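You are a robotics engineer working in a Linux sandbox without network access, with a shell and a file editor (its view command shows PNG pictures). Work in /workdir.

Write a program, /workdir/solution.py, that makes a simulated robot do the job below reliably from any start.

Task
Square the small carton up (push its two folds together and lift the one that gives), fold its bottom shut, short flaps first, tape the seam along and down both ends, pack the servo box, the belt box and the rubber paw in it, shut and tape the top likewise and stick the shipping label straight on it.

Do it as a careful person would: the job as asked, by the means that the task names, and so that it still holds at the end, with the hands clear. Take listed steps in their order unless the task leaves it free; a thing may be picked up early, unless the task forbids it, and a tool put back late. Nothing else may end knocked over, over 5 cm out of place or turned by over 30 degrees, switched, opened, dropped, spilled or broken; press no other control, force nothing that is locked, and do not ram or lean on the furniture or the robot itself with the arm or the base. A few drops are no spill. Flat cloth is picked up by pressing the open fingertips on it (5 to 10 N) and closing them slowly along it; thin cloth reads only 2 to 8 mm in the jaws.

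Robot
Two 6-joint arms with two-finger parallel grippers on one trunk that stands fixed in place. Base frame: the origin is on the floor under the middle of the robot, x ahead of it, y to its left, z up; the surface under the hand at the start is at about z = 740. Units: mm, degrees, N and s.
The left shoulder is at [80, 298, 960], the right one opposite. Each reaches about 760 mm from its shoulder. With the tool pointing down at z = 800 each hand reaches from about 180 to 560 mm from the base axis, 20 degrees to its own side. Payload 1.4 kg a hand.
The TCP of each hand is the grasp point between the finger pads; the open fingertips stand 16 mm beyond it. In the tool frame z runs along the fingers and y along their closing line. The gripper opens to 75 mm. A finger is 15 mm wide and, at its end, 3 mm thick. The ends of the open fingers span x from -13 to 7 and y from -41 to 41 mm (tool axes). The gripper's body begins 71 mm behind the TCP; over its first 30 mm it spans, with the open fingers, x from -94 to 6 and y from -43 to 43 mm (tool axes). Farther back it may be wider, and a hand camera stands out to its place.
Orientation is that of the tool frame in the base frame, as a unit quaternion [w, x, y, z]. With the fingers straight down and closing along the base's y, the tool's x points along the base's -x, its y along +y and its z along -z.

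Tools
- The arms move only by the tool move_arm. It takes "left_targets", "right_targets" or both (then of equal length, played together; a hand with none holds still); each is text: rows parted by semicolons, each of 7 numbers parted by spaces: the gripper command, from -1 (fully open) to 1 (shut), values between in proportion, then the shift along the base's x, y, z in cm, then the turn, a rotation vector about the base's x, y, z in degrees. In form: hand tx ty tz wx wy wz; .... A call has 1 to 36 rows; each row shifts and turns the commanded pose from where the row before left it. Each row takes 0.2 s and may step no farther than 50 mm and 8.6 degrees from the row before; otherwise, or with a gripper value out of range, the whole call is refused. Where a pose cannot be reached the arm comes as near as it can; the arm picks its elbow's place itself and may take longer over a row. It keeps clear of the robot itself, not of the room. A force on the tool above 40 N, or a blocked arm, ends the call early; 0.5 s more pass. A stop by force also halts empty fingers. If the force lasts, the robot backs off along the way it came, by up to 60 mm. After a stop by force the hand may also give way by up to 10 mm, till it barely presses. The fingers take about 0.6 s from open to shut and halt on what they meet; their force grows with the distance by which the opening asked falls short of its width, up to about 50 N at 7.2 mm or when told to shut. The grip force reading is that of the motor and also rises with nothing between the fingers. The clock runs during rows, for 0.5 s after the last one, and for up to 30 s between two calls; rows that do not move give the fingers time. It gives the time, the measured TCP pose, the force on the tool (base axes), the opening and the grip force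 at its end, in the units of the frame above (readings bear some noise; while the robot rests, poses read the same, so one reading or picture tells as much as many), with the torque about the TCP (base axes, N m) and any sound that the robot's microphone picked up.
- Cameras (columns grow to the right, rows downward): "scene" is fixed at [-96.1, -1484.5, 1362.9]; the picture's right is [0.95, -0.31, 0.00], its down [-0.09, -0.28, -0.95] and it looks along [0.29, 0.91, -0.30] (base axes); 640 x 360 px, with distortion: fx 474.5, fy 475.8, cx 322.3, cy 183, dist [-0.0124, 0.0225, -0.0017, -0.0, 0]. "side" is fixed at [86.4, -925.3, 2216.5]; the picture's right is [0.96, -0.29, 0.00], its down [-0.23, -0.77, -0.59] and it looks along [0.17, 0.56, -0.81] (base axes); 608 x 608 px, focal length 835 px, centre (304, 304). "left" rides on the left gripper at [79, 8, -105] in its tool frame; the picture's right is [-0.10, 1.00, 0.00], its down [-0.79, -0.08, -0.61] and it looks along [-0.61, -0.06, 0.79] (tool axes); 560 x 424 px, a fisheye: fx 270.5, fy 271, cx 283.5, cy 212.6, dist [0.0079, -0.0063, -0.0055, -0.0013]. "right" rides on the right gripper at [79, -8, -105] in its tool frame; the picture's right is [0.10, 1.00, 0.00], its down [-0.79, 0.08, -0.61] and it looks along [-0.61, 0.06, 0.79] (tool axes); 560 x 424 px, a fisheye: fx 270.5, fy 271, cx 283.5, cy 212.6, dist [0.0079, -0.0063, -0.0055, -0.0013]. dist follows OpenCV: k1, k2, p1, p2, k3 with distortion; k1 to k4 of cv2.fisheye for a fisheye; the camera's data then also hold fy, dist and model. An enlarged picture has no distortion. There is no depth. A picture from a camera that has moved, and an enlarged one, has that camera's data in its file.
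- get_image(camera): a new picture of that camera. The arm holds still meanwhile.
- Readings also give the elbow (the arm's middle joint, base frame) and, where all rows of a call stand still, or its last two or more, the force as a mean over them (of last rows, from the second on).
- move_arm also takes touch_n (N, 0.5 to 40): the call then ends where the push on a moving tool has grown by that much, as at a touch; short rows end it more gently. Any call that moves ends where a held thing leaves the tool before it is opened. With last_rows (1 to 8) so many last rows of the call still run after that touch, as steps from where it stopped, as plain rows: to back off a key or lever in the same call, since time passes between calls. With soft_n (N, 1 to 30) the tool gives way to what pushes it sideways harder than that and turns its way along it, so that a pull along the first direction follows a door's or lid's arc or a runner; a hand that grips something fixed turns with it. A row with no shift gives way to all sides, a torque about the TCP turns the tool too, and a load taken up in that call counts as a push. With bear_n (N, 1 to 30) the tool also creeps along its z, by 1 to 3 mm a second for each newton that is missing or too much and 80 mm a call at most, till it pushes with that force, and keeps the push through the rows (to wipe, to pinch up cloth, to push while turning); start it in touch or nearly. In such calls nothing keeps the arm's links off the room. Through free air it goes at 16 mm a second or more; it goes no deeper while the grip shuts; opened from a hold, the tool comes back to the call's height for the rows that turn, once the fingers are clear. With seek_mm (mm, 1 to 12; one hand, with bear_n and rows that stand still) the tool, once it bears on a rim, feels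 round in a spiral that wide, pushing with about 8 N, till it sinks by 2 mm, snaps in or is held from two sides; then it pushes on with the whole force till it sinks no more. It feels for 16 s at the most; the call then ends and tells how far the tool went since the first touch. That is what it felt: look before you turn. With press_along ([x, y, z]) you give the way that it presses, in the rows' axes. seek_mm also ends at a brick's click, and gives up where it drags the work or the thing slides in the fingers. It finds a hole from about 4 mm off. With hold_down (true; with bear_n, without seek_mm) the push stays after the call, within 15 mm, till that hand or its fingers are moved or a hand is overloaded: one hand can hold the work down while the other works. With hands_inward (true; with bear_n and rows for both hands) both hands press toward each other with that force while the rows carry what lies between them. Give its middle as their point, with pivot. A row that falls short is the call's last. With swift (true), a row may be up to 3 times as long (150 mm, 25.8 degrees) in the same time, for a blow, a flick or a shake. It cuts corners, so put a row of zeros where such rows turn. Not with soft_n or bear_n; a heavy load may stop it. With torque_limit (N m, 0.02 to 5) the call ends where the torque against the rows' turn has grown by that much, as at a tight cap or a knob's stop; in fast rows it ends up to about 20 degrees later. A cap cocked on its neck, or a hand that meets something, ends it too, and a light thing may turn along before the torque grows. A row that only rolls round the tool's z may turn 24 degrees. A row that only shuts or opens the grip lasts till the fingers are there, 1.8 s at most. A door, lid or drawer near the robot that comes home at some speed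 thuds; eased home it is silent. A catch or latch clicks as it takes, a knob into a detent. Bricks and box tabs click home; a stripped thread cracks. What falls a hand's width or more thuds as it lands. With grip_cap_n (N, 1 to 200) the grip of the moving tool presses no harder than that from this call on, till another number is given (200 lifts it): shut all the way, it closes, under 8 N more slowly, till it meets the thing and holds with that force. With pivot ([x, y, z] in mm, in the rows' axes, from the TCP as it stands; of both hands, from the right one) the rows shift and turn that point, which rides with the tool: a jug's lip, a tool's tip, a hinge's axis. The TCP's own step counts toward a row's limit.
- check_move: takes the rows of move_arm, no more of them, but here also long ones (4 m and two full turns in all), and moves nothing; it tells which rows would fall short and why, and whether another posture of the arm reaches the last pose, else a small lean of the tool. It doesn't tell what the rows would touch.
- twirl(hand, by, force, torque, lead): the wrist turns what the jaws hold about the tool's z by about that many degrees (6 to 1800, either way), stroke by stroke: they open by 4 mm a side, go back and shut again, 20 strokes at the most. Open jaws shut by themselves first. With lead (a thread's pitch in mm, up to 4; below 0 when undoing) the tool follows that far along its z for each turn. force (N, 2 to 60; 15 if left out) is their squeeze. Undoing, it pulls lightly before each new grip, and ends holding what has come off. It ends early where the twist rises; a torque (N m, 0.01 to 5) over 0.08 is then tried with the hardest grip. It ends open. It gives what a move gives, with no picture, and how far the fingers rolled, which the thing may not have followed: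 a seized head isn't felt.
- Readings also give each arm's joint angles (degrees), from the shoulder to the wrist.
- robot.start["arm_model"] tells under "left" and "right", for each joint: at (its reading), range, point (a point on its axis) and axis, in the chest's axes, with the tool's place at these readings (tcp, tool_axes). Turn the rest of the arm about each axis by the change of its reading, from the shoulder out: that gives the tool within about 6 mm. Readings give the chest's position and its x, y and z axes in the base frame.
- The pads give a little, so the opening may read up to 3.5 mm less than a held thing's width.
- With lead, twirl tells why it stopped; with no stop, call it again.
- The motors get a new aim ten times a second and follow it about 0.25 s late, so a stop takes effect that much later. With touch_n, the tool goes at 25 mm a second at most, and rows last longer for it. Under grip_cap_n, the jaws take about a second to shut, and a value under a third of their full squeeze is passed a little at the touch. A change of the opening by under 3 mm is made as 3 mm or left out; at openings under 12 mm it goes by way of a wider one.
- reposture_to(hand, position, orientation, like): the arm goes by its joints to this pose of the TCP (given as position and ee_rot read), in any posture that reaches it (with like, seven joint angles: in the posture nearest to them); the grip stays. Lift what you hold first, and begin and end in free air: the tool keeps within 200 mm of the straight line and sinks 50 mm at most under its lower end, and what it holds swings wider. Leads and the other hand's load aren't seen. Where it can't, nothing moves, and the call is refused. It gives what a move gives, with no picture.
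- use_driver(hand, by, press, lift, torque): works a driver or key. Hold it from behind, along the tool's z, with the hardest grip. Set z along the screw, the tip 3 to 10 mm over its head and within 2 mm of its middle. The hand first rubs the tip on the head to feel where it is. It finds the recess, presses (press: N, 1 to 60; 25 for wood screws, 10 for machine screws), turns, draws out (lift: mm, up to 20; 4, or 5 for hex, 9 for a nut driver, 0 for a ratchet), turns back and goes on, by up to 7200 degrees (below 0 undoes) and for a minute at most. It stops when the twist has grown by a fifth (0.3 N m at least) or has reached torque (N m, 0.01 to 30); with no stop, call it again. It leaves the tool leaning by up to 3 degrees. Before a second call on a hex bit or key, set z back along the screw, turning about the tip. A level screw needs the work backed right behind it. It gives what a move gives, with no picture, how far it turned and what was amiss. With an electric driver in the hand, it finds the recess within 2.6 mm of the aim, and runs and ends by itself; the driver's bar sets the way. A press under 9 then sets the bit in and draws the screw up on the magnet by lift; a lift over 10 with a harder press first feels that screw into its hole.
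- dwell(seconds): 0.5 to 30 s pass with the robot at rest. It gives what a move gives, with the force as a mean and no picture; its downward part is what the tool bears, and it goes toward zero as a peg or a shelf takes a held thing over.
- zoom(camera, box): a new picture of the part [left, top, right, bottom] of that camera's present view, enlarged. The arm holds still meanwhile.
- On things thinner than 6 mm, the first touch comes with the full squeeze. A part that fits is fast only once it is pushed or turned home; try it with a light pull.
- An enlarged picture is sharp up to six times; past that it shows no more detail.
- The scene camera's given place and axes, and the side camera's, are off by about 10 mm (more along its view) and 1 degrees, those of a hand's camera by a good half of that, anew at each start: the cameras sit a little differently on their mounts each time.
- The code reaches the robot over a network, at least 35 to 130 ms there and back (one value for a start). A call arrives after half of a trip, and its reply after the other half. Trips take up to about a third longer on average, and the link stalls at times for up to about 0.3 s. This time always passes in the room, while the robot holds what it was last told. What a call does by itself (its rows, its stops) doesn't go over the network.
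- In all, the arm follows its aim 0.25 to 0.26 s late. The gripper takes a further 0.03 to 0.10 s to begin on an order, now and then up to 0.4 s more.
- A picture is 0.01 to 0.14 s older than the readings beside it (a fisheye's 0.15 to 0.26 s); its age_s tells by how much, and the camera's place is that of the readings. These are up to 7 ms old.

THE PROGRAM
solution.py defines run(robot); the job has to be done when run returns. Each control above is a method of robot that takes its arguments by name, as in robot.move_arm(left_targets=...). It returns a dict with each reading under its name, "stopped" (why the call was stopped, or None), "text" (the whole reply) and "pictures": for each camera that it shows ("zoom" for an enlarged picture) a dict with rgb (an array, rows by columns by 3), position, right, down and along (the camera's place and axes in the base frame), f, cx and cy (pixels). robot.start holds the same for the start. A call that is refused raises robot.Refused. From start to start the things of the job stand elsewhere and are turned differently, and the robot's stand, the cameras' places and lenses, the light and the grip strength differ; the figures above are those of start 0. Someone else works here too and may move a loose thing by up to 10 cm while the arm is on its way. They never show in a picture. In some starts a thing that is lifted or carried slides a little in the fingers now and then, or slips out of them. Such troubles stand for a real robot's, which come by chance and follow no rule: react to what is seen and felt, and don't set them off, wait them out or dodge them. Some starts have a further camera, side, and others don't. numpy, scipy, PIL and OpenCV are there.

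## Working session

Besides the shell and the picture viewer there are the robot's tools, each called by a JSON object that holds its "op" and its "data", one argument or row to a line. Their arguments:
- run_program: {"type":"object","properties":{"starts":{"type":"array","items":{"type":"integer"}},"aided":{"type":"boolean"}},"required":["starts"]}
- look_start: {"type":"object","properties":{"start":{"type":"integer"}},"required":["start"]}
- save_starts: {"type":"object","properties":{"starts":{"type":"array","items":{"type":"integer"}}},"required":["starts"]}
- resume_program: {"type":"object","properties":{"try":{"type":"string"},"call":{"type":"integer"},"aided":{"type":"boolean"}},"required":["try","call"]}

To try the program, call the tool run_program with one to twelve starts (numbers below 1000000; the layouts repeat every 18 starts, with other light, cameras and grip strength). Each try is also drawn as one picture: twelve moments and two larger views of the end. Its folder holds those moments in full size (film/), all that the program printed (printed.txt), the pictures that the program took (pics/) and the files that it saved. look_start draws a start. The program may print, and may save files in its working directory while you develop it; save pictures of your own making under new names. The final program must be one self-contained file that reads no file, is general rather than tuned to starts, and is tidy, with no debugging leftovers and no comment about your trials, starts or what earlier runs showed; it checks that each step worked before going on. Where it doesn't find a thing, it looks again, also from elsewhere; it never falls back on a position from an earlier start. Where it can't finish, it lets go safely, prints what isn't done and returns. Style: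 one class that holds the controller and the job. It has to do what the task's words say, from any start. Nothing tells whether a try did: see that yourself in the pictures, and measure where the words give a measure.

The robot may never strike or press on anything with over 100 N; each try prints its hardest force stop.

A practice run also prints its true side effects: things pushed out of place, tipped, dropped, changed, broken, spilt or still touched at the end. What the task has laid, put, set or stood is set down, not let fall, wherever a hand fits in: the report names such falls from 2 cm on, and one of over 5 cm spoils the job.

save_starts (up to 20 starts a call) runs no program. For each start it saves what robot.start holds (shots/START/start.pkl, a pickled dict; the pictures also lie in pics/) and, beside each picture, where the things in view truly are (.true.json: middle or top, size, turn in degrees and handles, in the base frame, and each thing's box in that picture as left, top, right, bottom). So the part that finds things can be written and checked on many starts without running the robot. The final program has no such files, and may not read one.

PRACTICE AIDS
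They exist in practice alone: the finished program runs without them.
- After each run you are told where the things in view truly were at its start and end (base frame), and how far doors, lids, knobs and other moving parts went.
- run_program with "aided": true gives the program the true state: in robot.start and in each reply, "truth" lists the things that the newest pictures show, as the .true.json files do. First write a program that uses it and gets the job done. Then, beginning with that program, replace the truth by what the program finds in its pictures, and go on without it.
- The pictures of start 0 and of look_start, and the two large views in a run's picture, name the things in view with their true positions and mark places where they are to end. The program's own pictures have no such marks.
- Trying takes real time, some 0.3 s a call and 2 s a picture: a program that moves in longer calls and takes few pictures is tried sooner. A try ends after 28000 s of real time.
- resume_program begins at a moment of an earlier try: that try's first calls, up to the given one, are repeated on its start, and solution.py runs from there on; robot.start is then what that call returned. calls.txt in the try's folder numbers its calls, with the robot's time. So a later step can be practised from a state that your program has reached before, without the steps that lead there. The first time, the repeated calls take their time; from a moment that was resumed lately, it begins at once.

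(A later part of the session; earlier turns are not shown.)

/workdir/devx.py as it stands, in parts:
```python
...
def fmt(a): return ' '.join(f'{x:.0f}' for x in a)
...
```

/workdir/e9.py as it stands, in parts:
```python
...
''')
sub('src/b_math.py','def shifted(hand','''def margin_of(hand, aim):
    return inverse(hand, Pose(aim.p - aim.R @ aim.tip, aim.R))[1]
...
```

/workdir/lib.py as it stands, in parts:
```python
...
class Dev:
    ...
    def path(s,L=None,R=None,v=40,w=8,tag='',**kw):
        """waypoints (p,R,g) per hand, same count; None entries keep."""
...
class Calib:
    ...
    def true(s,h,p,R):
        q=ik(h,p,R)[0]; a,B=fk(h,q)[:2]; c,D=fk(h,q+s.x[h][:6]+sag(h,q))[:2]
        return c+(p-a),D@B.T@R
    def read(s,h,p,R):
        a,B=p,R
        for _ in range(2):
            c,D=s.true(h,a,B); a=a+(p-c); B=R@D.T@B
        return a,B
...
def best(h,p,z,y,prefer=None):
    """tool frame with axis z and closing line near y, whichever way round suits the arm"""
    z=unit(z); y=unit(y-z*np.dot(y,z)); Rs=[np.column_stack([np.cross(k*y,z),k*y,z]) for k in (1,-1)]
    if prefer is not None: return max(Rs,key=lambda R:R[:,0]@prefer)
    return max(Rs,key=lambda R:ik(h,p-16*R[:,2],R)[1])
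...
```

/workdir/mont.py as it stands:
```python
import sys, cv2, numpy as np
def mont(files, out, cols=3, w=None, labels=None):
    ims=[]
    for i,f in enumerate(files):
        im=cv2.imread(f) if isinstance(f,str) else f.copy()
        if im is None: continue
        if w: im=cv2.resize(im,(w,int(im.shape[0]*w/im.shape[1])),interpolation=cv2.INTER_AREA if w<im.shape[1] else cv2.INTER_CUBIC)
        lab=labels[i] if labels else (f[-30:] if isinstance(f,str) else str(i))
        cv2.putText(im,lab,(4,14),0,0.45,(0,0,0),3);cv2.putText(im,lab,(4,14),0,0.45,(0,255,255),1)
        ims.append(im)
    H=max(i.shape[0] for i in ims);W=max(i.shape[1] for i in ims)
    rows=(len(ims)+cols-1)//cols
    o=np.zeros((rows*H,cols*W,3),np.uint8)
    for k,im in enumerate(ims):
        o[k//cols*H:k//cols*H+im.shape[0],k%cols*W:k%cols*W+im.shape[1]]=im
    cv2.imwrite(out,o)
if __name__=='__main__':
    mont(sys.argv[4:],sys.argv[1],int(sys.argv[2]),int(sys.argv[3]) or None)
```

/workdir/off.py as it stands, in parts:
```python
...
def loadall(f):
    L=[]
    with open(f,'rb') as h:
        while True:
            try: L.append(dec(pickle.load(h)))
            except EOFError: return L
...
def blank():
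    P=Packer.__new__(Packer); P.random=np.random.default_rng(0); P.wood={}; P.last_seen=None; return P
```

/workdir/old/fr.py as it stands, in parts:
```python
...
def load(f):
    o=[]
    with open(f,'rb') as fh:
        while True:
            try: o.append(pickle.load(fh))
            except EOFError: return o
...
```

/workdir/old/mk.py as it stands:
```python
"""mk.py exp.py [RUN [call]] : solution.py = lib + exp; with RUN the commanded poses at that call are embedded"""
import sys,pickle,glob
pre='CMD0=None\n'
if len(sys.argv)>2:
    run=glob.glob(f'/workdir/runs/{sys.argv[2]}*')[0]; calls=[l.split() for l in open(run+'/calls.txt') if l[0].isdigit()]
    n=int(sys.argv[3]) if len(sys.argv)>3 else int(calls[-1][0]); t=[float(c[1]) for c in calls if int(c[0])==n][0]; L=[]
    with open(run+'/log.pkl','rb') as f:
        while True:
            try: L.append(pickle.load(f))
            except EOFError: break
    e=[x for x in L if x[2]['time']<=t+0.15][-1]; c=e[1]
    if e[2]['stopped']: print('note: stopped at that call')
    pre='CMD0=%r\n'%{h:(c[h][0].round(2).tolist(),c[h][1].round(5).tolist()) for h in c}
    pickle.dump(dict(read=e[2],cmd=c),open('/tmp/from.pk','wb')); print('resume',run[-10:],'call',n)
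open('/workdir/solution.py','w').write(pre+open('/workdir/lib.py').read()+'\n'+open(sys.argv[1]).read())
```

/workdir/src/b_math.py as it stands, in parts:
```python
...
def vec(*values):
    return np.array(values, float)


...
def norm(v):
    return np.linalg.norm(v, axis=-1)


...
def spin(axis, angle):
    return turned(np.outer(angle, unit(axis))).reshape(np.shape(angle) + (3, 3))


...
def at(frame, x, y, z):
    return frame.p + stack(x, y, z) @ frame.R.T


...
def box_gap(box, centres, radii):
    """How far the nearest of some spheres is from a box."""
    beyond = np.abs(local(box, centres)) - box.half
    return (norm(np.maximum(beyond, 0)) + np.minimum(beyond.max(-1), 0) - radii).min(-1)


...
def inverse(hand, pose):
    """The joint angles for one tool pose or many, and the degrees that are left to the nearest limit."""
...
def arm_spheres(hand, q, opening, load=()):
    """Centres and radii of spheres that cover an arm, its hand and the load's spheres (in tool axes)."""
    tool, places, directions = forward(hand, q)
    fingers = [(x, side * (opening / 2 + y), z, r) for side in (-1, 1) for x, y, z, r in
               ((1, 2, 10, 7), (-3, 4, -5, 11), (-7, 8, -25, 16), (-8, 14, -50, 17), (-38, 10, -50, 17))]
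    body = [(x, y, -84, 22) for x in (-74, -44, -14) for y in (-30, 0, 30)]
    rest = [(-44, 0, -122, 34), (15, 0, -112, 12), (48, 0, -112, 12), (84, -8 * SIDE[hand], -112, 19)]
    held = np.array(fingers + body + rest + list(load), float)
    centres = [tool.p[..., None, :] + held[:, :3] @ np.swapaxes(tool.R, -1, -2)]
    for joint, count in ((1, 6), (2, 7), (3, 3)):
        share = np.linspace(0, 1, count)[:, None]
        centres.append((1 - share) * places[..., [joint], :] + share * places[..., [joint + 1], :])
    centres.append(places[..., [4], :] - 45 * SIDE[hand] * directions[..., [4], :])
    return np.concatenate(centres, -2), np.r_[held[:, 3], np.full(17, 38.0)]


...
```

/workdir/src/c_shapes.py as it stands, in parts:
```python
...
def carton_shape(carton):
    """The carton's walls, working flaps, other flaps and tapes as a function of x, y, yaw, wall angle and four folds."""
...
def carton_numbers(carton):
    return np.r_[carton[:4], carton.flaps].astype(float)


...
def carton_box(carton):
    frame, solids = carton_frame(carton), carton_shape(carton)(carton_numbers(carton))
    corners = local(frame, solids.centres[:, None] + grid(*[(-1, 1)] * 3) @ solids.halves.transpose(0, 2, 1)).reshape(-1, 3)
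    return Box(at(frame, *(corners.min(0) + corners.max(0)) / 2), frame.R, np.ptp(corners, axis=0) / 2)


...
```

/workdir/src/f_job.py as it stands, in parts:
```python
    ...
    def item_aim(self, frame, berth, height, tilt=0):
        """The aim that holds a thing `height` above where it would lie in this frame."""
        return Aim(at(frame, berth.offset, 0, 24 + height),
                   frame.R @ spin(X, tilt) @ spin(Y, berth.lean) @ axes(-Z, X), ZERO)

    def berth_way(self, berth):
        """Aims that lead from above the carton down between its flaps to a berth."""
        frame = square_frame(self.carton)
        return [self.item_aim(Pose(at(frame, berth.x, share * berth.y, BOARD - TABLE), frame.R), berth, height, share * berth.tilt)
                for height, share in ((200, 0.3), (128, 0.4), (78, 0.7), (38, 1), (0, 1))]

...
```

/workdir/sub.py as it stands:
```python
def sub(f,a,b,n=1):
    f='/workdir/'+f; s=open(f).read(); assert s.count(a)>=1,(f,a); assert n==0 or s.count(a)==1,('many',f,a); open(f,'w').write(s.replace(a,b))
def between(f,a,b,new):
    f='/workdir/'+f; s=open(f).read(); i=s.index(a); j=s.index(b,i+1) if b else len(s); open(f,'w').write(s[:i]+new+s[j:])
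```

View /workdir/v/a.png

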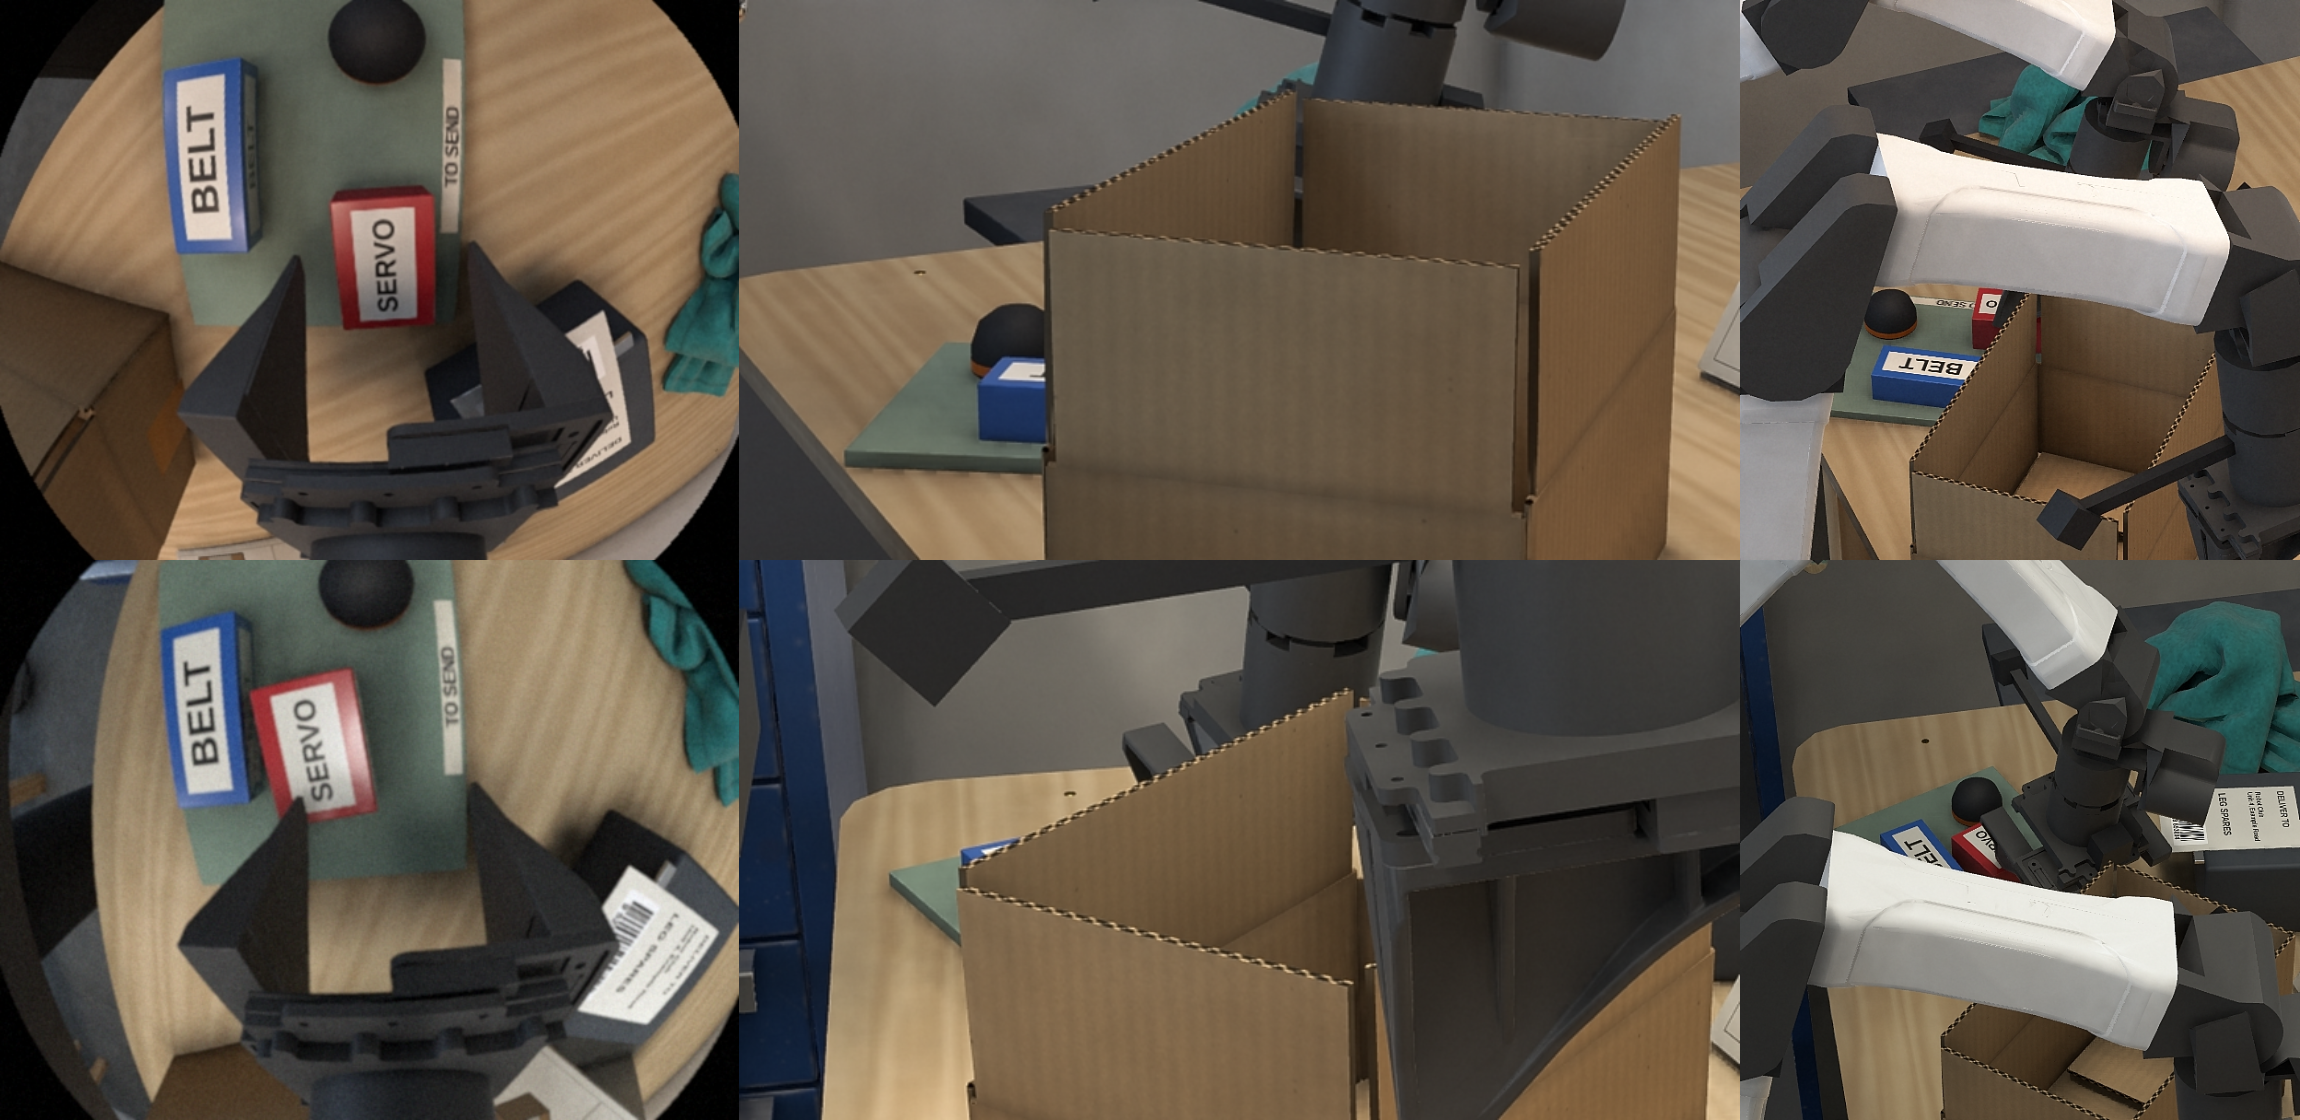

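```bash
cd /workdir && cat > e.py <<'E'
from sub import *
sub('src/b_math.py',"""((1, 2, 10, 7), (-3, 4, -5, 11), (-7, 8, -25, 16), (-8, 14, -50, 17), (-38, 10, -50, 17))]""",
"""((1, 2, 10, 7), (-3, 4, -5, 11), (-7, 8, -25, 16), (-8, 14, -50, 17), (-38, 10, -50, 17), (-66, 10, -64, 14))]""")
E
python3 e.py; cat > t30.py <<'E'
exec(open('off.py').read())
docks={}
for d in sorted(glob.glob('runs/0[67]*')):
    if os.path.exists(d+'/state_1.pk'):
        st=loadall(d+'/state_1.pk')[0]
        if st.get('dock') is not None: docks[int(d.split('start')[1])%18]=st['dock']
B=blank()
for L in range(18):
    T={}
    for f in glob.glob(f'shots/{L}/pics/*.true.json'):
        j=json.load(open(f)); 
        for t in (j if isinstance(j,list) else j.get('things',j)): T[t['name']]=t
    lab=T['shipping label']; F=Pose(vec(*lab['centre']),spin(Z,lab['yaw']+90)); feeder=Box(at(F,13,0,-38),F.R,vec(73,60,38))
    dock=docks.get(L,vec(385,-50)); cb=carton_box(Carton(*dock,PACK_YAW,88,np.zeros(4),False,True)); out=[]
    for thing in (SERVO,BELT,PAW):
        t=T[thing.name]; res=[]
        for lean in (BERTHS[thing.name].lean, -BERTHS[thing.name].lean*1.3):
            b=BERTHS[thing.name]._replace(lean=lean); best=[]
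            for yaw in (range(0,360,20) if thing is PAW else (t['yaw'],t['yaw']+180)):
                fr=Pose(vec(*t['centre'][:2],BOARD),spin(Z,yaw)); A=[B.item_aim(fr,b,h) for h in (0,50,110)]
                q,m=zip(*[inverse('left',Pose(a.p,a.R)) for a in A]); S=arm_spheres('left',np.array(q),thing.size[1]+26)
                best.append((min(m),box_gap(feeder,*S).min(),box_gap(cb,*S).min()))
            res.append(fmt(max(best,key=lambda b:min(b[0]*3,b[1],b[2]))))
        out.append(' / '.join(res))
    print(L,fmt(dock),'*' if L in docks else ' ','|',' | '.join(f'{o:24s}' for o in out))
E
python3 t30.py
```

```text
0 385 -50 * | 6 47 77 / 44 32 78       | 30 112 69 / 29 131 143   | 37 104 177 / 33 111 205 
1 375 -70 * | 23 25 -6 / 34 48 -7      | 33 96 84 / 30 97 76      | 53 40 92 / 24 17 113    
2 375 -85 * | -7 -22 58 / 49 4 62      | 16 54 -11 / 47 86 27     | 38 93 112 / 25 80 133   
3 385 -50 * | -60 26 101 / 45 6 115    | 5 18 23 / 45 64 20       | 49 96 100 / 30 83 119   
4 385 -50 * | 30 25 97 / 32 25 100     | 35 109 112 / 26 109 88   | 52 53 204 / 24 54 226   
5 385 -50 * | 34 106 170 / 25 92 111   | 31 3 80 / 28 10 125      | 37 70 68 / 23 81 98     
6 385 -50 * | 28 46 63 / 19 56 49      | 30 122 150 / 40 126 133  | 46 67 146 / 32 72 172   
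7 385 -50 * | 33 120 98 / 29 129 92    | 24 38 85 / 22 43 126     | 44 122 63 / 32 114 83   
8 385 -50 * | 29 62 71 / 28 56 58      | 25 117 169 / 38 129 126  | 47 55 231 / 22 56 255   
9 385 -50 * | 11 72 148 / 45 134 153   | 7 35 228 / 44 87 230     | 48 46 153 / 13 40 70    
10 385 -50 * | 12 -12 51 / 48 35 53     | 20 37 -20 / 46 88 9      | 31 115 93 / 32 117 126  
11 385 -70 * | 7 25 -0 / 39 25 6        | 12 108 65 / 40 107 75    | 50 54 108 / 27 42 127   
12 385 -50 * | 31 103 114 / 30 112 101  | 21 22 105 / 17 28 144    | 43 100 81 / 28 97 90    
13 385 -50 * | 32 4 32 / 31 32 31       | 33 79 117 / 32 83 95     | 48 44 125 / 34 39 152   
14 385 -50 * | 31 73 112 / 36 68 119    | 24 -14 61 / 28 -12 88    | 32 54 20 / 35 47 42     
15 385 -50 * | 34 93 137 / 31 76 143    | 29 -10 71 / 26 -0 107    | 42 75 41 / 34 58 66     
16 385 -50 * | 21 38 180 / 23 101 184   | 21 19 256 / 38 70 260    | 47 17 172 / 11 6 92     
17 395 -50 * | 24 18 154 / 21 14 161    | 28 105 198 / 38 99 152   | 45 62 264 / 31 75 285   
```

```bash
cd /workdir && cat > t31.py <<'E'
exec(open('off.py').read())
B=blank()
# placement: clearance to the carton's solids and joint margin, by lean, x and dock
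def solids_gap(c,S):
    s=carton_shape(c)(carton_numbers(c)); g=[]
    for p,h in list(zip(s.centres,s.halves))[:8]:
        n=norm(h.T); g.append(box_gap(Box(p,h/n,n),*S).min())
    return min(g)
for y,tilt,w in ((-28,0,57),(33,15,53)):
  print('lane',y)
  for lean in (-22,-15,-8,0,8,15,20,26):
    row=[]
    for dock in ((385,-50),(375,-85),(375,-115),(400,-115),(430,-80)):
        B.carton=Carton(*dock,PACK_YAW,88,np.zeros(4),False,True); best=None
        for x in range(-60,50,3):
            A=B.berth_way(Berth(x,y,0,lean,tilt)); q,m=zip(*[inverse('left',Pose(a.p,a.R)) for a in A]); g=solids_gap(B.carton,arm_spheres('left',np.array(q),w))
            if best is None or g>best[0]: best=(g,[x],min(m))
            elif g>best[0]-0.5: best[1].append(x)
        row.append(f'gap {best[0]:3.0f} x {best[1][0]:3d}..{best[1][-1]:3d} m {best[2]:3.0f}')
    print(f'{lean:3d}',' | '.join(row))
E
python3 t31.py
```

```text
lane -28
-22 gap -12 x  24.. 48 m  -5 | gap -12 x  21.. 48 m -21 | gap -12 x  21.. 48 m -88 | gap -12 x  21.. 48 m -160 | gap -12 x  24.. 48 m -172
-15 gap -12 x   6.. 33 m  -8 | gap -12 x   3.. 30 m -40 | gap -12 x   0.. 27 m -109 | gap -12 x   3.. 30 m -179 | gap -12 x   6.. 33 m -188
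 -8 gap -12 x -15.. 15 m -11 | gap -12 x -15.. 15 m -55 | gap -12 x -15.. 15 m -126 | gap -12 x -15.. 15 m -195 | gap -12 x -15.. 15 m -202
  0 gap -12 x -24..  3 m -14 | gap -12 x -24..  3 m -68 | gap -12 x -24..  3 m -142 | gap -12 x -24..  3 m -208 | gap -12 x -24..  3 m -208
  8 gap -12 x -36.. -9 m -20 | gap -12 x -36.. -9 m -77 | gap -12 x -36.. -9 m -155 | gap -12 x -36.. -9 m -219 | gap -12 x -36.. -9 m -211
 15 gap -12 x -48..-21 m -21 | gap -12 x -48..-21 m -83 | gap -12 x -48..-21 m -163 | gap -12 x -48..-21 m -225 | gap -12 x -48..-21 m -211
 20 gap -12 x -57..-30 m -19 | gap -12 x -57..-30 m -84 | gap -12 x -57..-30 m -167 | gap -12 x -57..-30 m -227 | gap -12 x -57..-30 m -209
 26 gap -12 x -60..-33 m -16 | gap -12 x -60..-33 m -88 | gap -12 x -60..-33 m -175 | gap -12 x -60..-33 m -232 | gap -12 x -60..-33 m -205
lane 33
-22 gap  -5 x  48.. 48 m   2 | gap  -5 x  48.. 48 m -19 | gap  -4 x  48.. 48 m -91 | gap  -4 x  48.. 48 m -160 | gap  -5 x  48.. 48 m -165
-15 gap  -2 x  39.. 39 m  -1 | gap  -2 x  39.. 39 m -36 | gap  -2 x  39.. 39 m -111 | gap  -2 x  39.. 39 m -178 | gap  -2 x  39.. 39 m -176
 -8 gap  -1 x  24.. 24 m  -4 | gap  -1 x  24.. 24 m -52 | gap  -1 x  24.. 24 m -129 | gap  -1 x  24.. 24 m -194 | gap  -1 x  24.. 24 m -188
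  0 gap  -1 x  48.. 48 m -10 | gap  -1 x  48.. 48 m -82 | gap  -1 x  48.. 48 m -168 | gap  -1 x  48.. 48 m -226 | gap  -1 x  48.. 48 m -201
  8 gap  -1 x  33.. 36 m -26 | gap  -1 x  33.. 36 m -100 | gap  -1 x  33.. 36 m -189 | gap  -1 x  33.. 36 m -244 | gap  -1 x  33.. 36 m -213
 15 gap  -1 x  24.. 24 m -38 | gap  -1 x  24.. 24 m -117 | gap  -1 x  24.. 24 m -209 | gap  -1 x  24.. 24 m -262 | gap  -1 x  24.. 24 m -223
 20 gap  -0 x  45.. 45 m -67 | gap  -0 x  45.. 45 m -156 | gap  -0 x  45.. 45 m -255 | gap  -0 x  45.. 45 m -302 | gap  -0 x  45.. 45 m -249
 26 gap  -1 x  36.. 36 m -77 | gap  -1 x  36.. 36 m -171 | gap  -1 x  36.. 36 m -272 | gap  -2 x -33..-33 m -247 | gap  -1 x  36.. 36 m -259
```

```bash
cd /workdir && wc -l src/*.py && cat src/a_head.py && cat mk.py
```

```text
    85 src/a_head.py
   299 src/b_math.py
   327 src/c_shapes.py
   298 src/d_arm.py
   252 src/e_see.py
   762 src/f_job.py
  2023 total
"""Make up, pack, tape and label a small carton with a two-armed robot.

The arms are soft and read their poses some millimetres wrong. So the job begins with a survey, in which
the hand cameras calibrate the arms and map the table. From then on each step looks, acts and looks again.
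Units are mm, degrees and N, and places are given in the base frame unless they say otherwise.
"""
import re
from collections import namedtuple
from types import SimpleNamespace

import cv2
import numpy as np
from scipy.linalg import block_diag
from scipy.spatial.distance import cdist
from scipy.spatial.transform import Rotation

X, Y, Z = np.eye(3)
ZERO = np.zeros(3)
TABLE = 740.0

# The robot
HANDS = ('left', 'right')
SIDE = {'left': -1, 'right': 1}
OTHER = {'left': 'right', 'right': 'left'}
SHOULDER = {'left': np.array([60.0, 300, 960]), 'right': np.array([60.0, -300, 960])}
SHOULDER_LINK, UPPER_ARM, FOREARM, WRIST_LINK, ELBOW_BEND = 20.0, 264.0, 252.25, 74.0, 13.76
WRIST_TO_TCP = np.array([44.0, 0, 166.3])
JOINT_RANGE = np.array([[-148, 173], [-88, 118], [ELBOW_BEND + 19, 175], [-88, 88], [2, 178], [-118, 118]])
STIFFNESS = np.array([80, 80, 80, 11.5, 11.5, 11.5])    # N m per radian at the motors
PLAY = np.array([0, 0.04, 0.12, 0.35, 1.0, 0])          # degrees per N m that the motors do not read
HOME = np.array([-10, 12, 95, 68, 90, -10])
OPEN, SHUT = 75.0, 0.0
TIP = np.array([0, 0, 16.0])
CAMERA = np.array([79.0, 0, -105])
GAZE = np.array([-0.3, 0, 0.954])                       # the line of sight that the fingers leave free
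SURVEY_JOINTS = np.array([[0, 19, 106, 49, 131, -84], [27, 15, 119, 1, 99, -86], [24, 42, 60, 77, 78, -93],
                          [31, 40, 89, 76, 144, -101], [62, 14, 131, 62, 143, 3], [51, 31, 78, 72, 93, 103],
                          [19, 26, 93, 52, 53, 77], [-6, 16, 107, 56, 49, 78], [-31, 10, 140, -15, 43, 101]])

MAP_STEP = 5.0
MAP_X, MAP_Y = np.arange(150, 800, MAP_STEP), np.arange(-780, 500, MAP_STEP)

# The carton: inner size, the heights of its walls (the short ones are lower), its flaps and the tape's width
LENGTH, WIDTH, CARD, FLAP, TAPE = 220.0, 150.0, 3.5, 76.0, 48.0
HINGES = np.array([44.0, 44, 48, 48])    # from the middle of the walls at -x, +x, -y and +y
CREASE_MOMENTS = (300.0, 300, 420, 420)    # N mm
SHORT, LONG = (0, 1), (3, 2)    # the flaps that the left and the right hand fold

# The tape gun as it lies on its side, with x from its handle to its roller
HUB = np.array([37.0, 11, 29])
HANDLE = np.array([-90.0, -15, 29])
ROLLER = np.array([143.0, -45, 29])
GUN_CENTRE, GUN_WEIGHT = np.array([15.0, -5, 26]), 5.0
HOIST = np.array([430.0, -430, 55, 0])    # where it is lifted and lowered, well inside the table's edges: x, y, yaw and roll

# The things to pack lie on a board about as thick as the carton's floor, and the label on a feeder
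BOARD, FEEDER = TABLE + 8, TABLE + 75
LABEL_Y = -28.0    # where the label goes, from the seam

SURE = 0.16    # the least score at which a fit of the carton's edges is believed

# The carton's heading while its short flaps are folded, while it is shut and taped, and while it is packed
WORK_YAW, TAPE_YAW, PACK_YAW = -39.0, -31.0, -132.0

Pose = namedtuple('Pose', 'p R')
Box = namedtuple('Box', 'p R half')
# The tool's point `tip` is to be at p and to exert force and moment there; along `gives` it goes where the work lets it.
Aim = namedtuple('Aim', 'p R tip force moment gives', defaults=(TIP, ZERO, ZERO, ZERO))

# The carton's middle and heading, the angle between its walls, the fold of the flaps at the end that is worked on,
# whether it lies on a long wall, whether its other end is shut, and whether the end that is worked on is taped.
Carton = namedtuple('Carton', 'x y yaw wall flaps lying shut taped', defaults=(False,))
# A thing's parts for many guesses at once: their middles, their half axes as columns, and which of them are round.
Solids = namedtuple('Solids', 'centres halves round')

# A small thing: the measure of its colour and the levels of that to try, its size, and its corners for a size.
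Thing = namedtuple('Thing', 'name measure levels size corners')
# Where a thing was seen: the frame of its underside, and its size as it lies.
Sight = namedtuple('Sight', 'p R size')
# Where a thing goes in the carton, how far from its middle it is gripped, and how the tool leans along and across it.
Berth = namedtuple('Berth', 'x y offset lean tilt')

TRUNK = [Box(np.array([60.0, 0, 821]), np.eye(3), np.array([100, 400, 36])),
         Box(np.array([-30.0, 0, 1000]), np.eye(3), np.array([40, 60, 300]))]

"""mk.py [final] [to=N] [from=RUN:STEP] [x=extra.py] [key=value] : builds solution.py"""
import sys,glob,base64,zlib,pickle,os
src=''.join(open(f).read() for f in sorted(glob.glob('/workdir/src/*.py')))
if 'final' not in sys.argv:
    O=dict(a.split('=',1) for a in sys.argv[1:] if '=' in a); O={k:int(v) if v.isdigit() else v for k,v in O.items()}
    if 'from' in O:
        r,k=O['from'].split(':'); run=glob.glob(f'/workdir/runs/{r}*')[0]; b=open(f'{run}/state_{k}.pk','rb').read(); O['state']=base64.b64encode(zlib.compress(b)).decode()
        print('resume',os.path.basename(run),'call',pickle.loads(b)['_n'],'t',pickle.loads(b)['reading']['time'])
    src+=f'\n\nOPT = {O!r}\n'+open('/workdir/dev.py').read()+open('/workdir/devx.py').read()+(open('/workdir/'+O['x']).read() if 'x' in O else '')
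    src+='''
def run(robot):
    d = Dev(robot)
    try: d.work()
    finally: d.index = getattr(d, 'end', 0); d.save('end'); note('end call', d.robot.n, 't', d.reading['time'], 'cpu', round(time.process_time()))
'''
open('/workdir/solution.py','w').write(src); compile(src,'solution.py','exec')
```

```bash
cd /workdir && cat src/c_shapes.py
```

```text
# ------------------------------------------------------------------------------------------ shapes in pictures

def tint_of(rgb):
    """Log brightness, log red over green and log green over blue: the last two hardly change in shadow."""
    red, green, blue = np.moveaxis(np.log(cv2.GaussianBlur(rgb.astype(np.float32), (0, 0), 0.9) + 10), -1, 0)
    return stack((red + green + blue) / 3, red - green, green - blue).astype(np.float32)


def ramp(value, low, high):
    """From -1 at `low` to 1 at `high`, and no farther."""
    return np.clip(2 * (value - low) / (high - low) - 1, -1, 1)


def warmth(tint):
    return tint[..., 1] + tint[..., 2]


def rosiness(tint):
    return tint[..., 1] - tint[..., 2]


def looks_card(tint):
    """These tests tell from -1 to 1 how well a tint, less the table's own, fits a material."""
    return np.minimum(ramp(warmth(tint), -0.05, 0.15), ramp(rosiness(tint), 0.4, 0.2))


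def looks_brown(tint):
    return np.minimum(ramp(warmth(tint), -0.3, -0.12), ramp(np.abs(rosiness(tint)), 0.45, 0.25))


def looks_red(tint):
    return ramp(rosiness(tint), 0.3, 0.7)


def blueness(tint):
    return -tint[..., 2]


def blackness(tint):
    return -tint[..., 0] - 3 * np.maximum(np.abs(rosiness(tint) - 0.05) - 0.15, 0)


def whiteness(tint):
    return tint[..., 0] - np.maximum(warmth(tint) + 0.25, 0)


def edge_maps(view):
    """For eight directions across an edge, how clear such an edge is at each pixel, from 0 to 1."""
    du, dv = (cv2.Sobel(view.tint * np.float32([1, 3, 3]), -1, *order) for order in ((1, 0), (0, 1)))
    uu, uv, vv = dot(du, du), dot(du, dv), dot(dv, dv)
    total = uu + vv + 1e-9
    peak = cv2.dilate(total, np.ones((3, 3))) + 5 * np.median(total[view.clear > 0])
    strength = np.where(view.clear > 0, total / peak, 0)
    return [(strength * ((uu * cosd(a) ** 2 + uv * sind(2 * a) + vv * sind(a) ** 2) / total) ** 3).astype(np.float32)
            for a in np.arange(8) * 22.5]


def blurred_edges(views, blur):
    """Each view's edge maps, blurred and set one below the other. They are kept with the view."""
    for view in views:
        if 0 not in view.edges:
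            view.edges[0] = edge_maps(view)
        if blur not in view.edges:
            view.edges[blur] = np.vstack([cv2.GaussianBlur(edges, (0, 0), blur) for edges in view.edges[0]])
    return [view.edges[blur] for view in views]


def outline(solids):
    """Samples along the edges of one set of solids: their part, and their place and direction in its half axes."""
    samples = []
    for part, (halves, is_round) in enumerate(zip(solids.halves, solids.round)):
        size = 2 * norm(halves.T)
        if is_round:
            angles, ends = grid(np.linspace(0, 360, int(size[0] / 3), endpoint=False), (-1, 1)).T
            samples.append((part, heading(angles) + ends[:, None] * Z, heading(angles + 90)))
            continue
        for axis in np.flatnonzero(size > 8):
            count = int(size[axis] / 14) + 2
            places = grid((2 * np.arange(count) + 1) / count - 1, (-1, 1), (-1, 1))
            samples.append((part, np.roll(places, axis, 1), np.eye(3)[axis] + 0 * places))
    parts, places, directions = zip(*samples)
    return np.repeat(parts, list(map(len, places))), np.vstack(places), np.vstack(directions)


def spots(solids, parts, places):
    """The points that lie at these places in these parts."""
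    weights = np.zeros((len(parts), len(solids.round), 4))
    weights[np.arange(len(parts)), parts] = np.c_[places, np.ones(len(parts))]
    frames = np.concatenate([np.swapaxes(solids.halves, -1, -2), solids.centres[..., None, :]], -2)
    return weights.reshape(len(parts), -1) @ frames.reshape(*frames.shape[:-3], -1, 3)


def unhidden(solids, points, eye):
    """Which points none of the solids hides from the eye."""
    into = np.linalg.inv(solids.halves * np.where(solids.round[:, None], (0.8, 0.8, 1), 1)[:, None])
    start = ((points + 0.5 * unit(eye - points)) - solids.centres[:, None]) @ into.transpose(0, 2, 1)
    along = (eye - points) @ into.transpose(0, 2, 1) + 1e-9
    middle, half = -start / along, np.abs(0.999 / along)
    return ~(np.maximum((middle - half).max(-1), 0) < (middle + half).min(-1)).any(0)


def edge_score(views, maps, shape, about):
    """A function that tells for guesses near `about` how well the shape's edges lie on edges in the views.

    Also returns on how many samples it is based.
    """
    solids = shape(about)
    parts, places, directions = outline(solids)
    points = spots(solids, parts, places)
    onward = points + unit(np.einsum('nij,nj->ni', solids.halves[parts], directions))
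    shown = []
    for view, image in zip(views, maps):
        uv = project(view, points)
        seen = unhidden(solids, points, view.p) & (sample(view.clear, uv) > 0)
        du, dv = (project(view, onward) - uv)[seen].T
        rows = np.round(atand(du, -dv) / 22.5) % 8 * len(view.clear)
        shown.append((view, image, seen, stack(0, rows)))
    count = max(10, sum(seen.sum() for _, _, seen, _ in shown))

    def score(guesses):
        everywhere = spots(shape(guesses), parts, places)
        total = sum(sample(image, np.clip(project(view, everywhere[..., seen, :]), 0, np.flip(view.clear.shape) - 1)
                           + shift).sum(-1) for view, image, seen, shift in shown if seen.any())
        return (total + np.zeros(guesses.shape[:-1])) / count
    return score, count


def colour_score(views, images, shape, about):
    """A function that tells for guesses how well the shape's parts lie on its colour in the views."""
    halves = shape(about).halves
    inner = np.array([[0.7, 0.7, 0.7], [-0.7, -0.7, 0.7], [0.7, -0.7, -0.7], [-0.7, 0.7, -0.7], [0, 0, 0]])
    parts, places = np.repeat(np.arange(len(halves)), len(inner)), np.tile(inner, (len(halves), 1))

    def score(guesses):
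        points = spots(shape(guesses), parts, places)
        return np.mean([sample(image, project(view, points)).mean(-1) for view, image in zip(views, images)], 0)
    return score


def placed(solids, origin, R):
    centres, halves, is_round = solids
    return Solids(origin[..., None, :] + centres @ np.swapaxes(R, -1, -2), R[..., None, :, :] @ halves, np.array(is_round))


def blocks(*parts):
    """Upright solids from rows of middle, size and roundness."""
    return Solids(np.array([part[0] for part in parts], float), np.array([np.diag(part[1]) / 2 for part in parts]),
                  np.array([part[2] for part in parts]))


def standing(solids):
    """The shape of a rigid thing as a function of its x, y, yaw and, if given, its height above the table."""
    return lambda guess: placed(solids, stack(guess[..., 0], guess[..., 1], TABLE + guess[..., 3:].sum(-1)),
                                spin(Z, guess[..., 2]))


GUN = blocks((HANDLE, (126, 22, 34), False), (HUB, (73, 73, 52), True), (HUB, (106, 106, 48), True),
             (ROLLER, (24, 24, 50), True), ((7, -4.5, 1.5), (100, 53, 3), False))
GUN_RED = ((HANDLE - 10 * X, (120, 12, 12), False), (HUB + 24 * Z, (60, 60, 4), True))    # the hub shows on one side only
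GUN_PROFILE = grid(0, (-60, 64), (0, 58))
GUN_SPHERES = np.array([[-135, -15, 29, 24], [-100, -15, 29, 24], [-20, -15, 29, 30], [37, 11, 29, 60],
                        [95, -25, 29, 36], [140, -42, 29, 30]], float)


def gun_frame(x, y, yaw, roll):
    """The gun's frame where it rests on the table, rolled about its length from the side on which it belongs."""
    R = spin(Z, yaw) @ spin(X, roll)
    return Pose(vec(x, y, TABLE - (GUN_PROFILE @ R[2]).min()) - HUB[2] * R[:, 2] * (X + Y), R)


def gun_gap(one, other):
    """By how many millimetres and degrees two places of the gun differ."""
    return norm(np.r_[one[:2] - other[:2], 2 * wrap(one[2:] - other[2:])])


def resting(solids, roll):
    """The shape of the gun's solids, rolled so far, as a function of its x, y and yaw."""
    frame = gun_frame(0, 0, 0, roll)
    return standing(placed(solids, frame.p - TABLE * Z, frame.R))


def gun_grip(x, lean, camera_side):
    """The gun's pose in tool axes when its handle is gripped at x from above, leaning toward the roller."""
    R = axes(mix(-Z, X, lean), camera_side).T
    return Pose(-R @ vec(x, HANDLE[1], HANDLE[2] - 7), R)


TAPE_GRIP = gun_grip(-42, 15, X)
CARRY_GRIPS = [gun_grip(-58, lean, side) for lean, side in ((30, -X), (10, -X), (15, X), (-10, X), (-25, X))]


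FLAT = Carton(0, 0, 0, 2.0, np.zeros(4), True, False)
SHEET_RIM = np.vstack([grid(np.linspace(-185, 185, 19), (-124, 124), 0), grid((-185, 185), np.linspace(-104, 104, 11), 0)])


def carton_shape(carton):
    """The carton's walls, working flaps, other flaps and tapes as a function of x, y, yaw, wall angle and four folds."""
    def shape(guess):
        wall, folds = guess[..., 3], guess[..., 4:]
        across = heading(wall)
        along = X + 0 * across
        runs = np.stack([across, across, along, along], -2)
        outward = np.stack([heading(wall + 90), heading(wall - 90), 0 * along - Y, 0 * along + Y], -2)
        middles = np.stack([-LENGTH * along, LENGTH * along, -WIDTH * across, WIDTH * across], -2) / 2 + CARD / 2 * outward
        spans = vec(WIDTH, WIDTH, LENGTH, LENGTH)[:, None] / 2
        centres, halves = [middles], [stack(runs * spans, outward * CARD / 2, HINGES[:, None] * Z)]
        for end, angles in ((Z, folds), (-Z, 0 * folds + 90 * carton.shut)):
            centres.append(middles + HINGES[:, None] * end + FLAP / 2 * mix(end, -outward, angles))
            halves.append(stack(runs * (spans - 3), CARD / 2 * mix(outward, end, angles), FLAP / 2 * mix(end, -outward, angles)))
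        for end in [Z] * carton.taped + [-Z] * carton.shut:
            centres.append(0 * along[..., None, :] + (HINGES[-1] + CARD / 2 - 21) * end)
            halves.append(stack((LENGTH / 2 + CARD + 1) * along, TAPE / 2 * across, 22 * Z)[..., None, :, :])
        height = CARD + WIDTH / 2 * sind(wall) if carton.lying else middle_height(carton)
        return placed((np.concatenate(centres, -2), np.concatenate(halves, -3), [False] * (9 + len(centres))),
                      stack(guess[..., 0], guess[..., 1], TABLE + height), spin(Z, guess[..., 2]) @ spin(X, 90 * carton.lying))
    return shape


def middle_height(carton):
    """How high the middle of the standing carton's walls is above the table."""
    return HINGES[-1] + (CARD / 2 if carton.shut else FLAP)


def carton_numbers(carton):
    return np.r_[carton[:4], carton.flaps].astype(float)


def leeway(carton):
    """By how much each of the carton's numbers may be off after it has been handled."""
    opened = carton.wall > 5
    return np.r_[12, 12, 5, 1.5 if carton.shut or carton.taped else 5 * opened, np.full(4, 5 * (opened and not carton.taped))]


def carton_frame(carton):
    return on_table(carton.x, carton.y, carton.yaw)


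def carton_box(carton):
    frame, solids = carton_frame(carton), carton_shape(carton)(carton_numbers(carton))
    corners = local(frame, solids.centres[:, None] + grid(*[(-1, 1)] * 3) @ solids.halves.transpose(0, 2, 1)).reshape(-1, 3)
    return Box(at(frame, *(corners.min(0) + corners.max(0)) / 2), frame.R, np.ptp(corners, axis=0) / 2)


def crease(carton, flap):
    """The middle of the crease of a flap, with the x axis pointing into the carton and z out of its open end."""
    solids = carton_shape(carton)(carton_numbers(carton))
    _, outward, end = solids.halves[flap].T
    return Pose(solids.centres[flap] + end, axes(end, -outward))


def square_frame(carton):
    """The frame on the table that best fits a standing carton whose corners are not quite square."""
    return on_table(carton.x, carton.y, carton.yaw + (carton.wall - 90) / 2)


def top_of(carton):
    """How high the shut end of the standing carton is above the table."""
    return middle_height(carton) + HINGES[-1] + CARD


def tape_shown(view, carton, runs):
    """For places along the seam and on down the end walls: 1 where a view shows tape, -1 where it shows none, else 0."""
    frame, end, run = square_frame(carton), LENGTH / 2 + CARD, runs[:, None]
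    points = at(frame, np.clip(run, -end, end), vec(-42, -8, 8, 42), top_of(carton) - np.maximum(np.abs(run) - end, 0))
    normals = np.where(np.abs(run) > end, np.sign(run) * frame.R[:, 0], Z)
    uv = project(view, points)
    in_view = (sample(view.clear, uv) > 0).all(-1) & (dot(unit(view.p - points[:, 1]), normals) > 0.2)
    return in_view * np.sign(warmth(sample(view.tint, uv)) @ vec(-0.5, 0.5, 0.5, -0.5) - 0.12)


def block_corners(length, width, height):
    return grid((-length / 2, length / 2), (-width / 2, width / 2), (0, height))


DOME = np.vstack([radius * heading(np.arange(0, 360, 20)) + z * Z for radius, z in ((21, 2), (22, 11), (17, 24), (8, 31))])
SERVO = Thing('servo box', rosiness, np.arange(0.2, 1, 0.1), (62, 44, 32), block_corners)
BELT = Thing('belt box', blueness, np.arange(0.1, 0.9, 0.08), (90, 40, 26), block_corners)
PAW = Thing('rubber paw', blackness, np.arange(-5, -2.6, 0.12), (44, 44, 33), lambda *size: DOME)
LABEL = Thing('label', whiteness, np.arange(4.2, 5.6, 0.08), (114, 76, 0), block_corners)
LABEL_SHEET = blocks((ZERO, (*LABEL.size[:2], 0.3), False))
BERTHS = {'servo box': Berth(22, -28, 0, -15, 0), 'belt box': Berth(3, 33, 19, -12, 15), 'rubber paw': Berth(-36, -26, 0, 20, 0)}
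COMPASS = heading(np.arange(0, 360, 15))


def fit_outline(view, rim, corners):
    """Lay the shadow that corners cast from the eye over a blob's rim, both in one level plane.

    The corners are given relative to that plane. Returns the x, y and yaw that fit best, and the mean miss.
    """
    yaws = np.arange(-90, 90, 0.5 if np.ptp(corners[:, 2]) == 0 else 3)
    turned_corners, places = corners @ spin(Z, -yaws), np.tile((rim.min(0) + rim.max(0)) / 2, (len(yaws), 1))
    reach, weight = (rim @ COMPASS.T).max(0), 1
    for _ in range(4):
        rays = places[:, None] + turned_corners - view.p
        miss = reach - ((view.p + rays * (rim[0, 2] - view.p[2]) / rays[..., 2:]) @ COMPASS.T).max(1)
        places += 2 * (weight * miss) @ COMPASS / np.sum(weight + 0 * miss, -1, keepdims=True)
        weight = 1 / (1 + (miss / 4) ** 2)
    misses = np.minimum(np.abs(miss), 6).mean(-1)
    return (*places[misses.argmin(), :2], yaws[misses.argmin()], misses.min())


def blobs_like(view, thing, size, base, tint):
    """Rows of x, y, yaw and miss for all blobs, at all levels of its colour, that are about as large as a thing."""
    measure = np.where(view.clear > 0, thing.measure(tint), -np.inf)
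    corners, fits = thing.corners(*size) - size[2] / 2 * Z, [(0, 0, 0, 6)]
    for level in thing.levels:
        mask = cv2.morphologyEx((measure > level).astype(np.uint8), cv2.MORPH_CLOSE, np.ones((3, 3)))
        for contour in cv2.findContours(mask, cv2.RETR_LIST, cv2.CHAIN_APPROX_SIMPLE)[0]:
            rim = on_level(view, cv2.convexHull(contour)[:, 0], base + size[2] / 2)
            if 0.6 < cv2.contourArea(rim[:, :2].astype(np.float32)) / size[0] / size[1] < 2.4:
                fits.append(fit_outline(view, rim, corners))
    return np.array(fits)


def on_map(field, points):
    return sample(field, stack(points[..., 1] - MAP_Y[0], points[..., 0] - MAP_X[0]) / MAP_STEP)


def spread_over(places, points):
    """Points of a thing on the table, for each of many rows of its x, y and yaw."""
    return stack(places[..., :1], places[..., 1:2], TABLE) + points @ np.swapaxes(spin(Z, places[..., 2]), -1, -2)


def distances(mask):
    """For each cell of a map, how far it is to the nearest cell outside the mask."""
    return MAP_STEP * np.maximum(cv2.distanceTransform(mask, cv2.DIST_L2, 5) - 0.5, 0)
```

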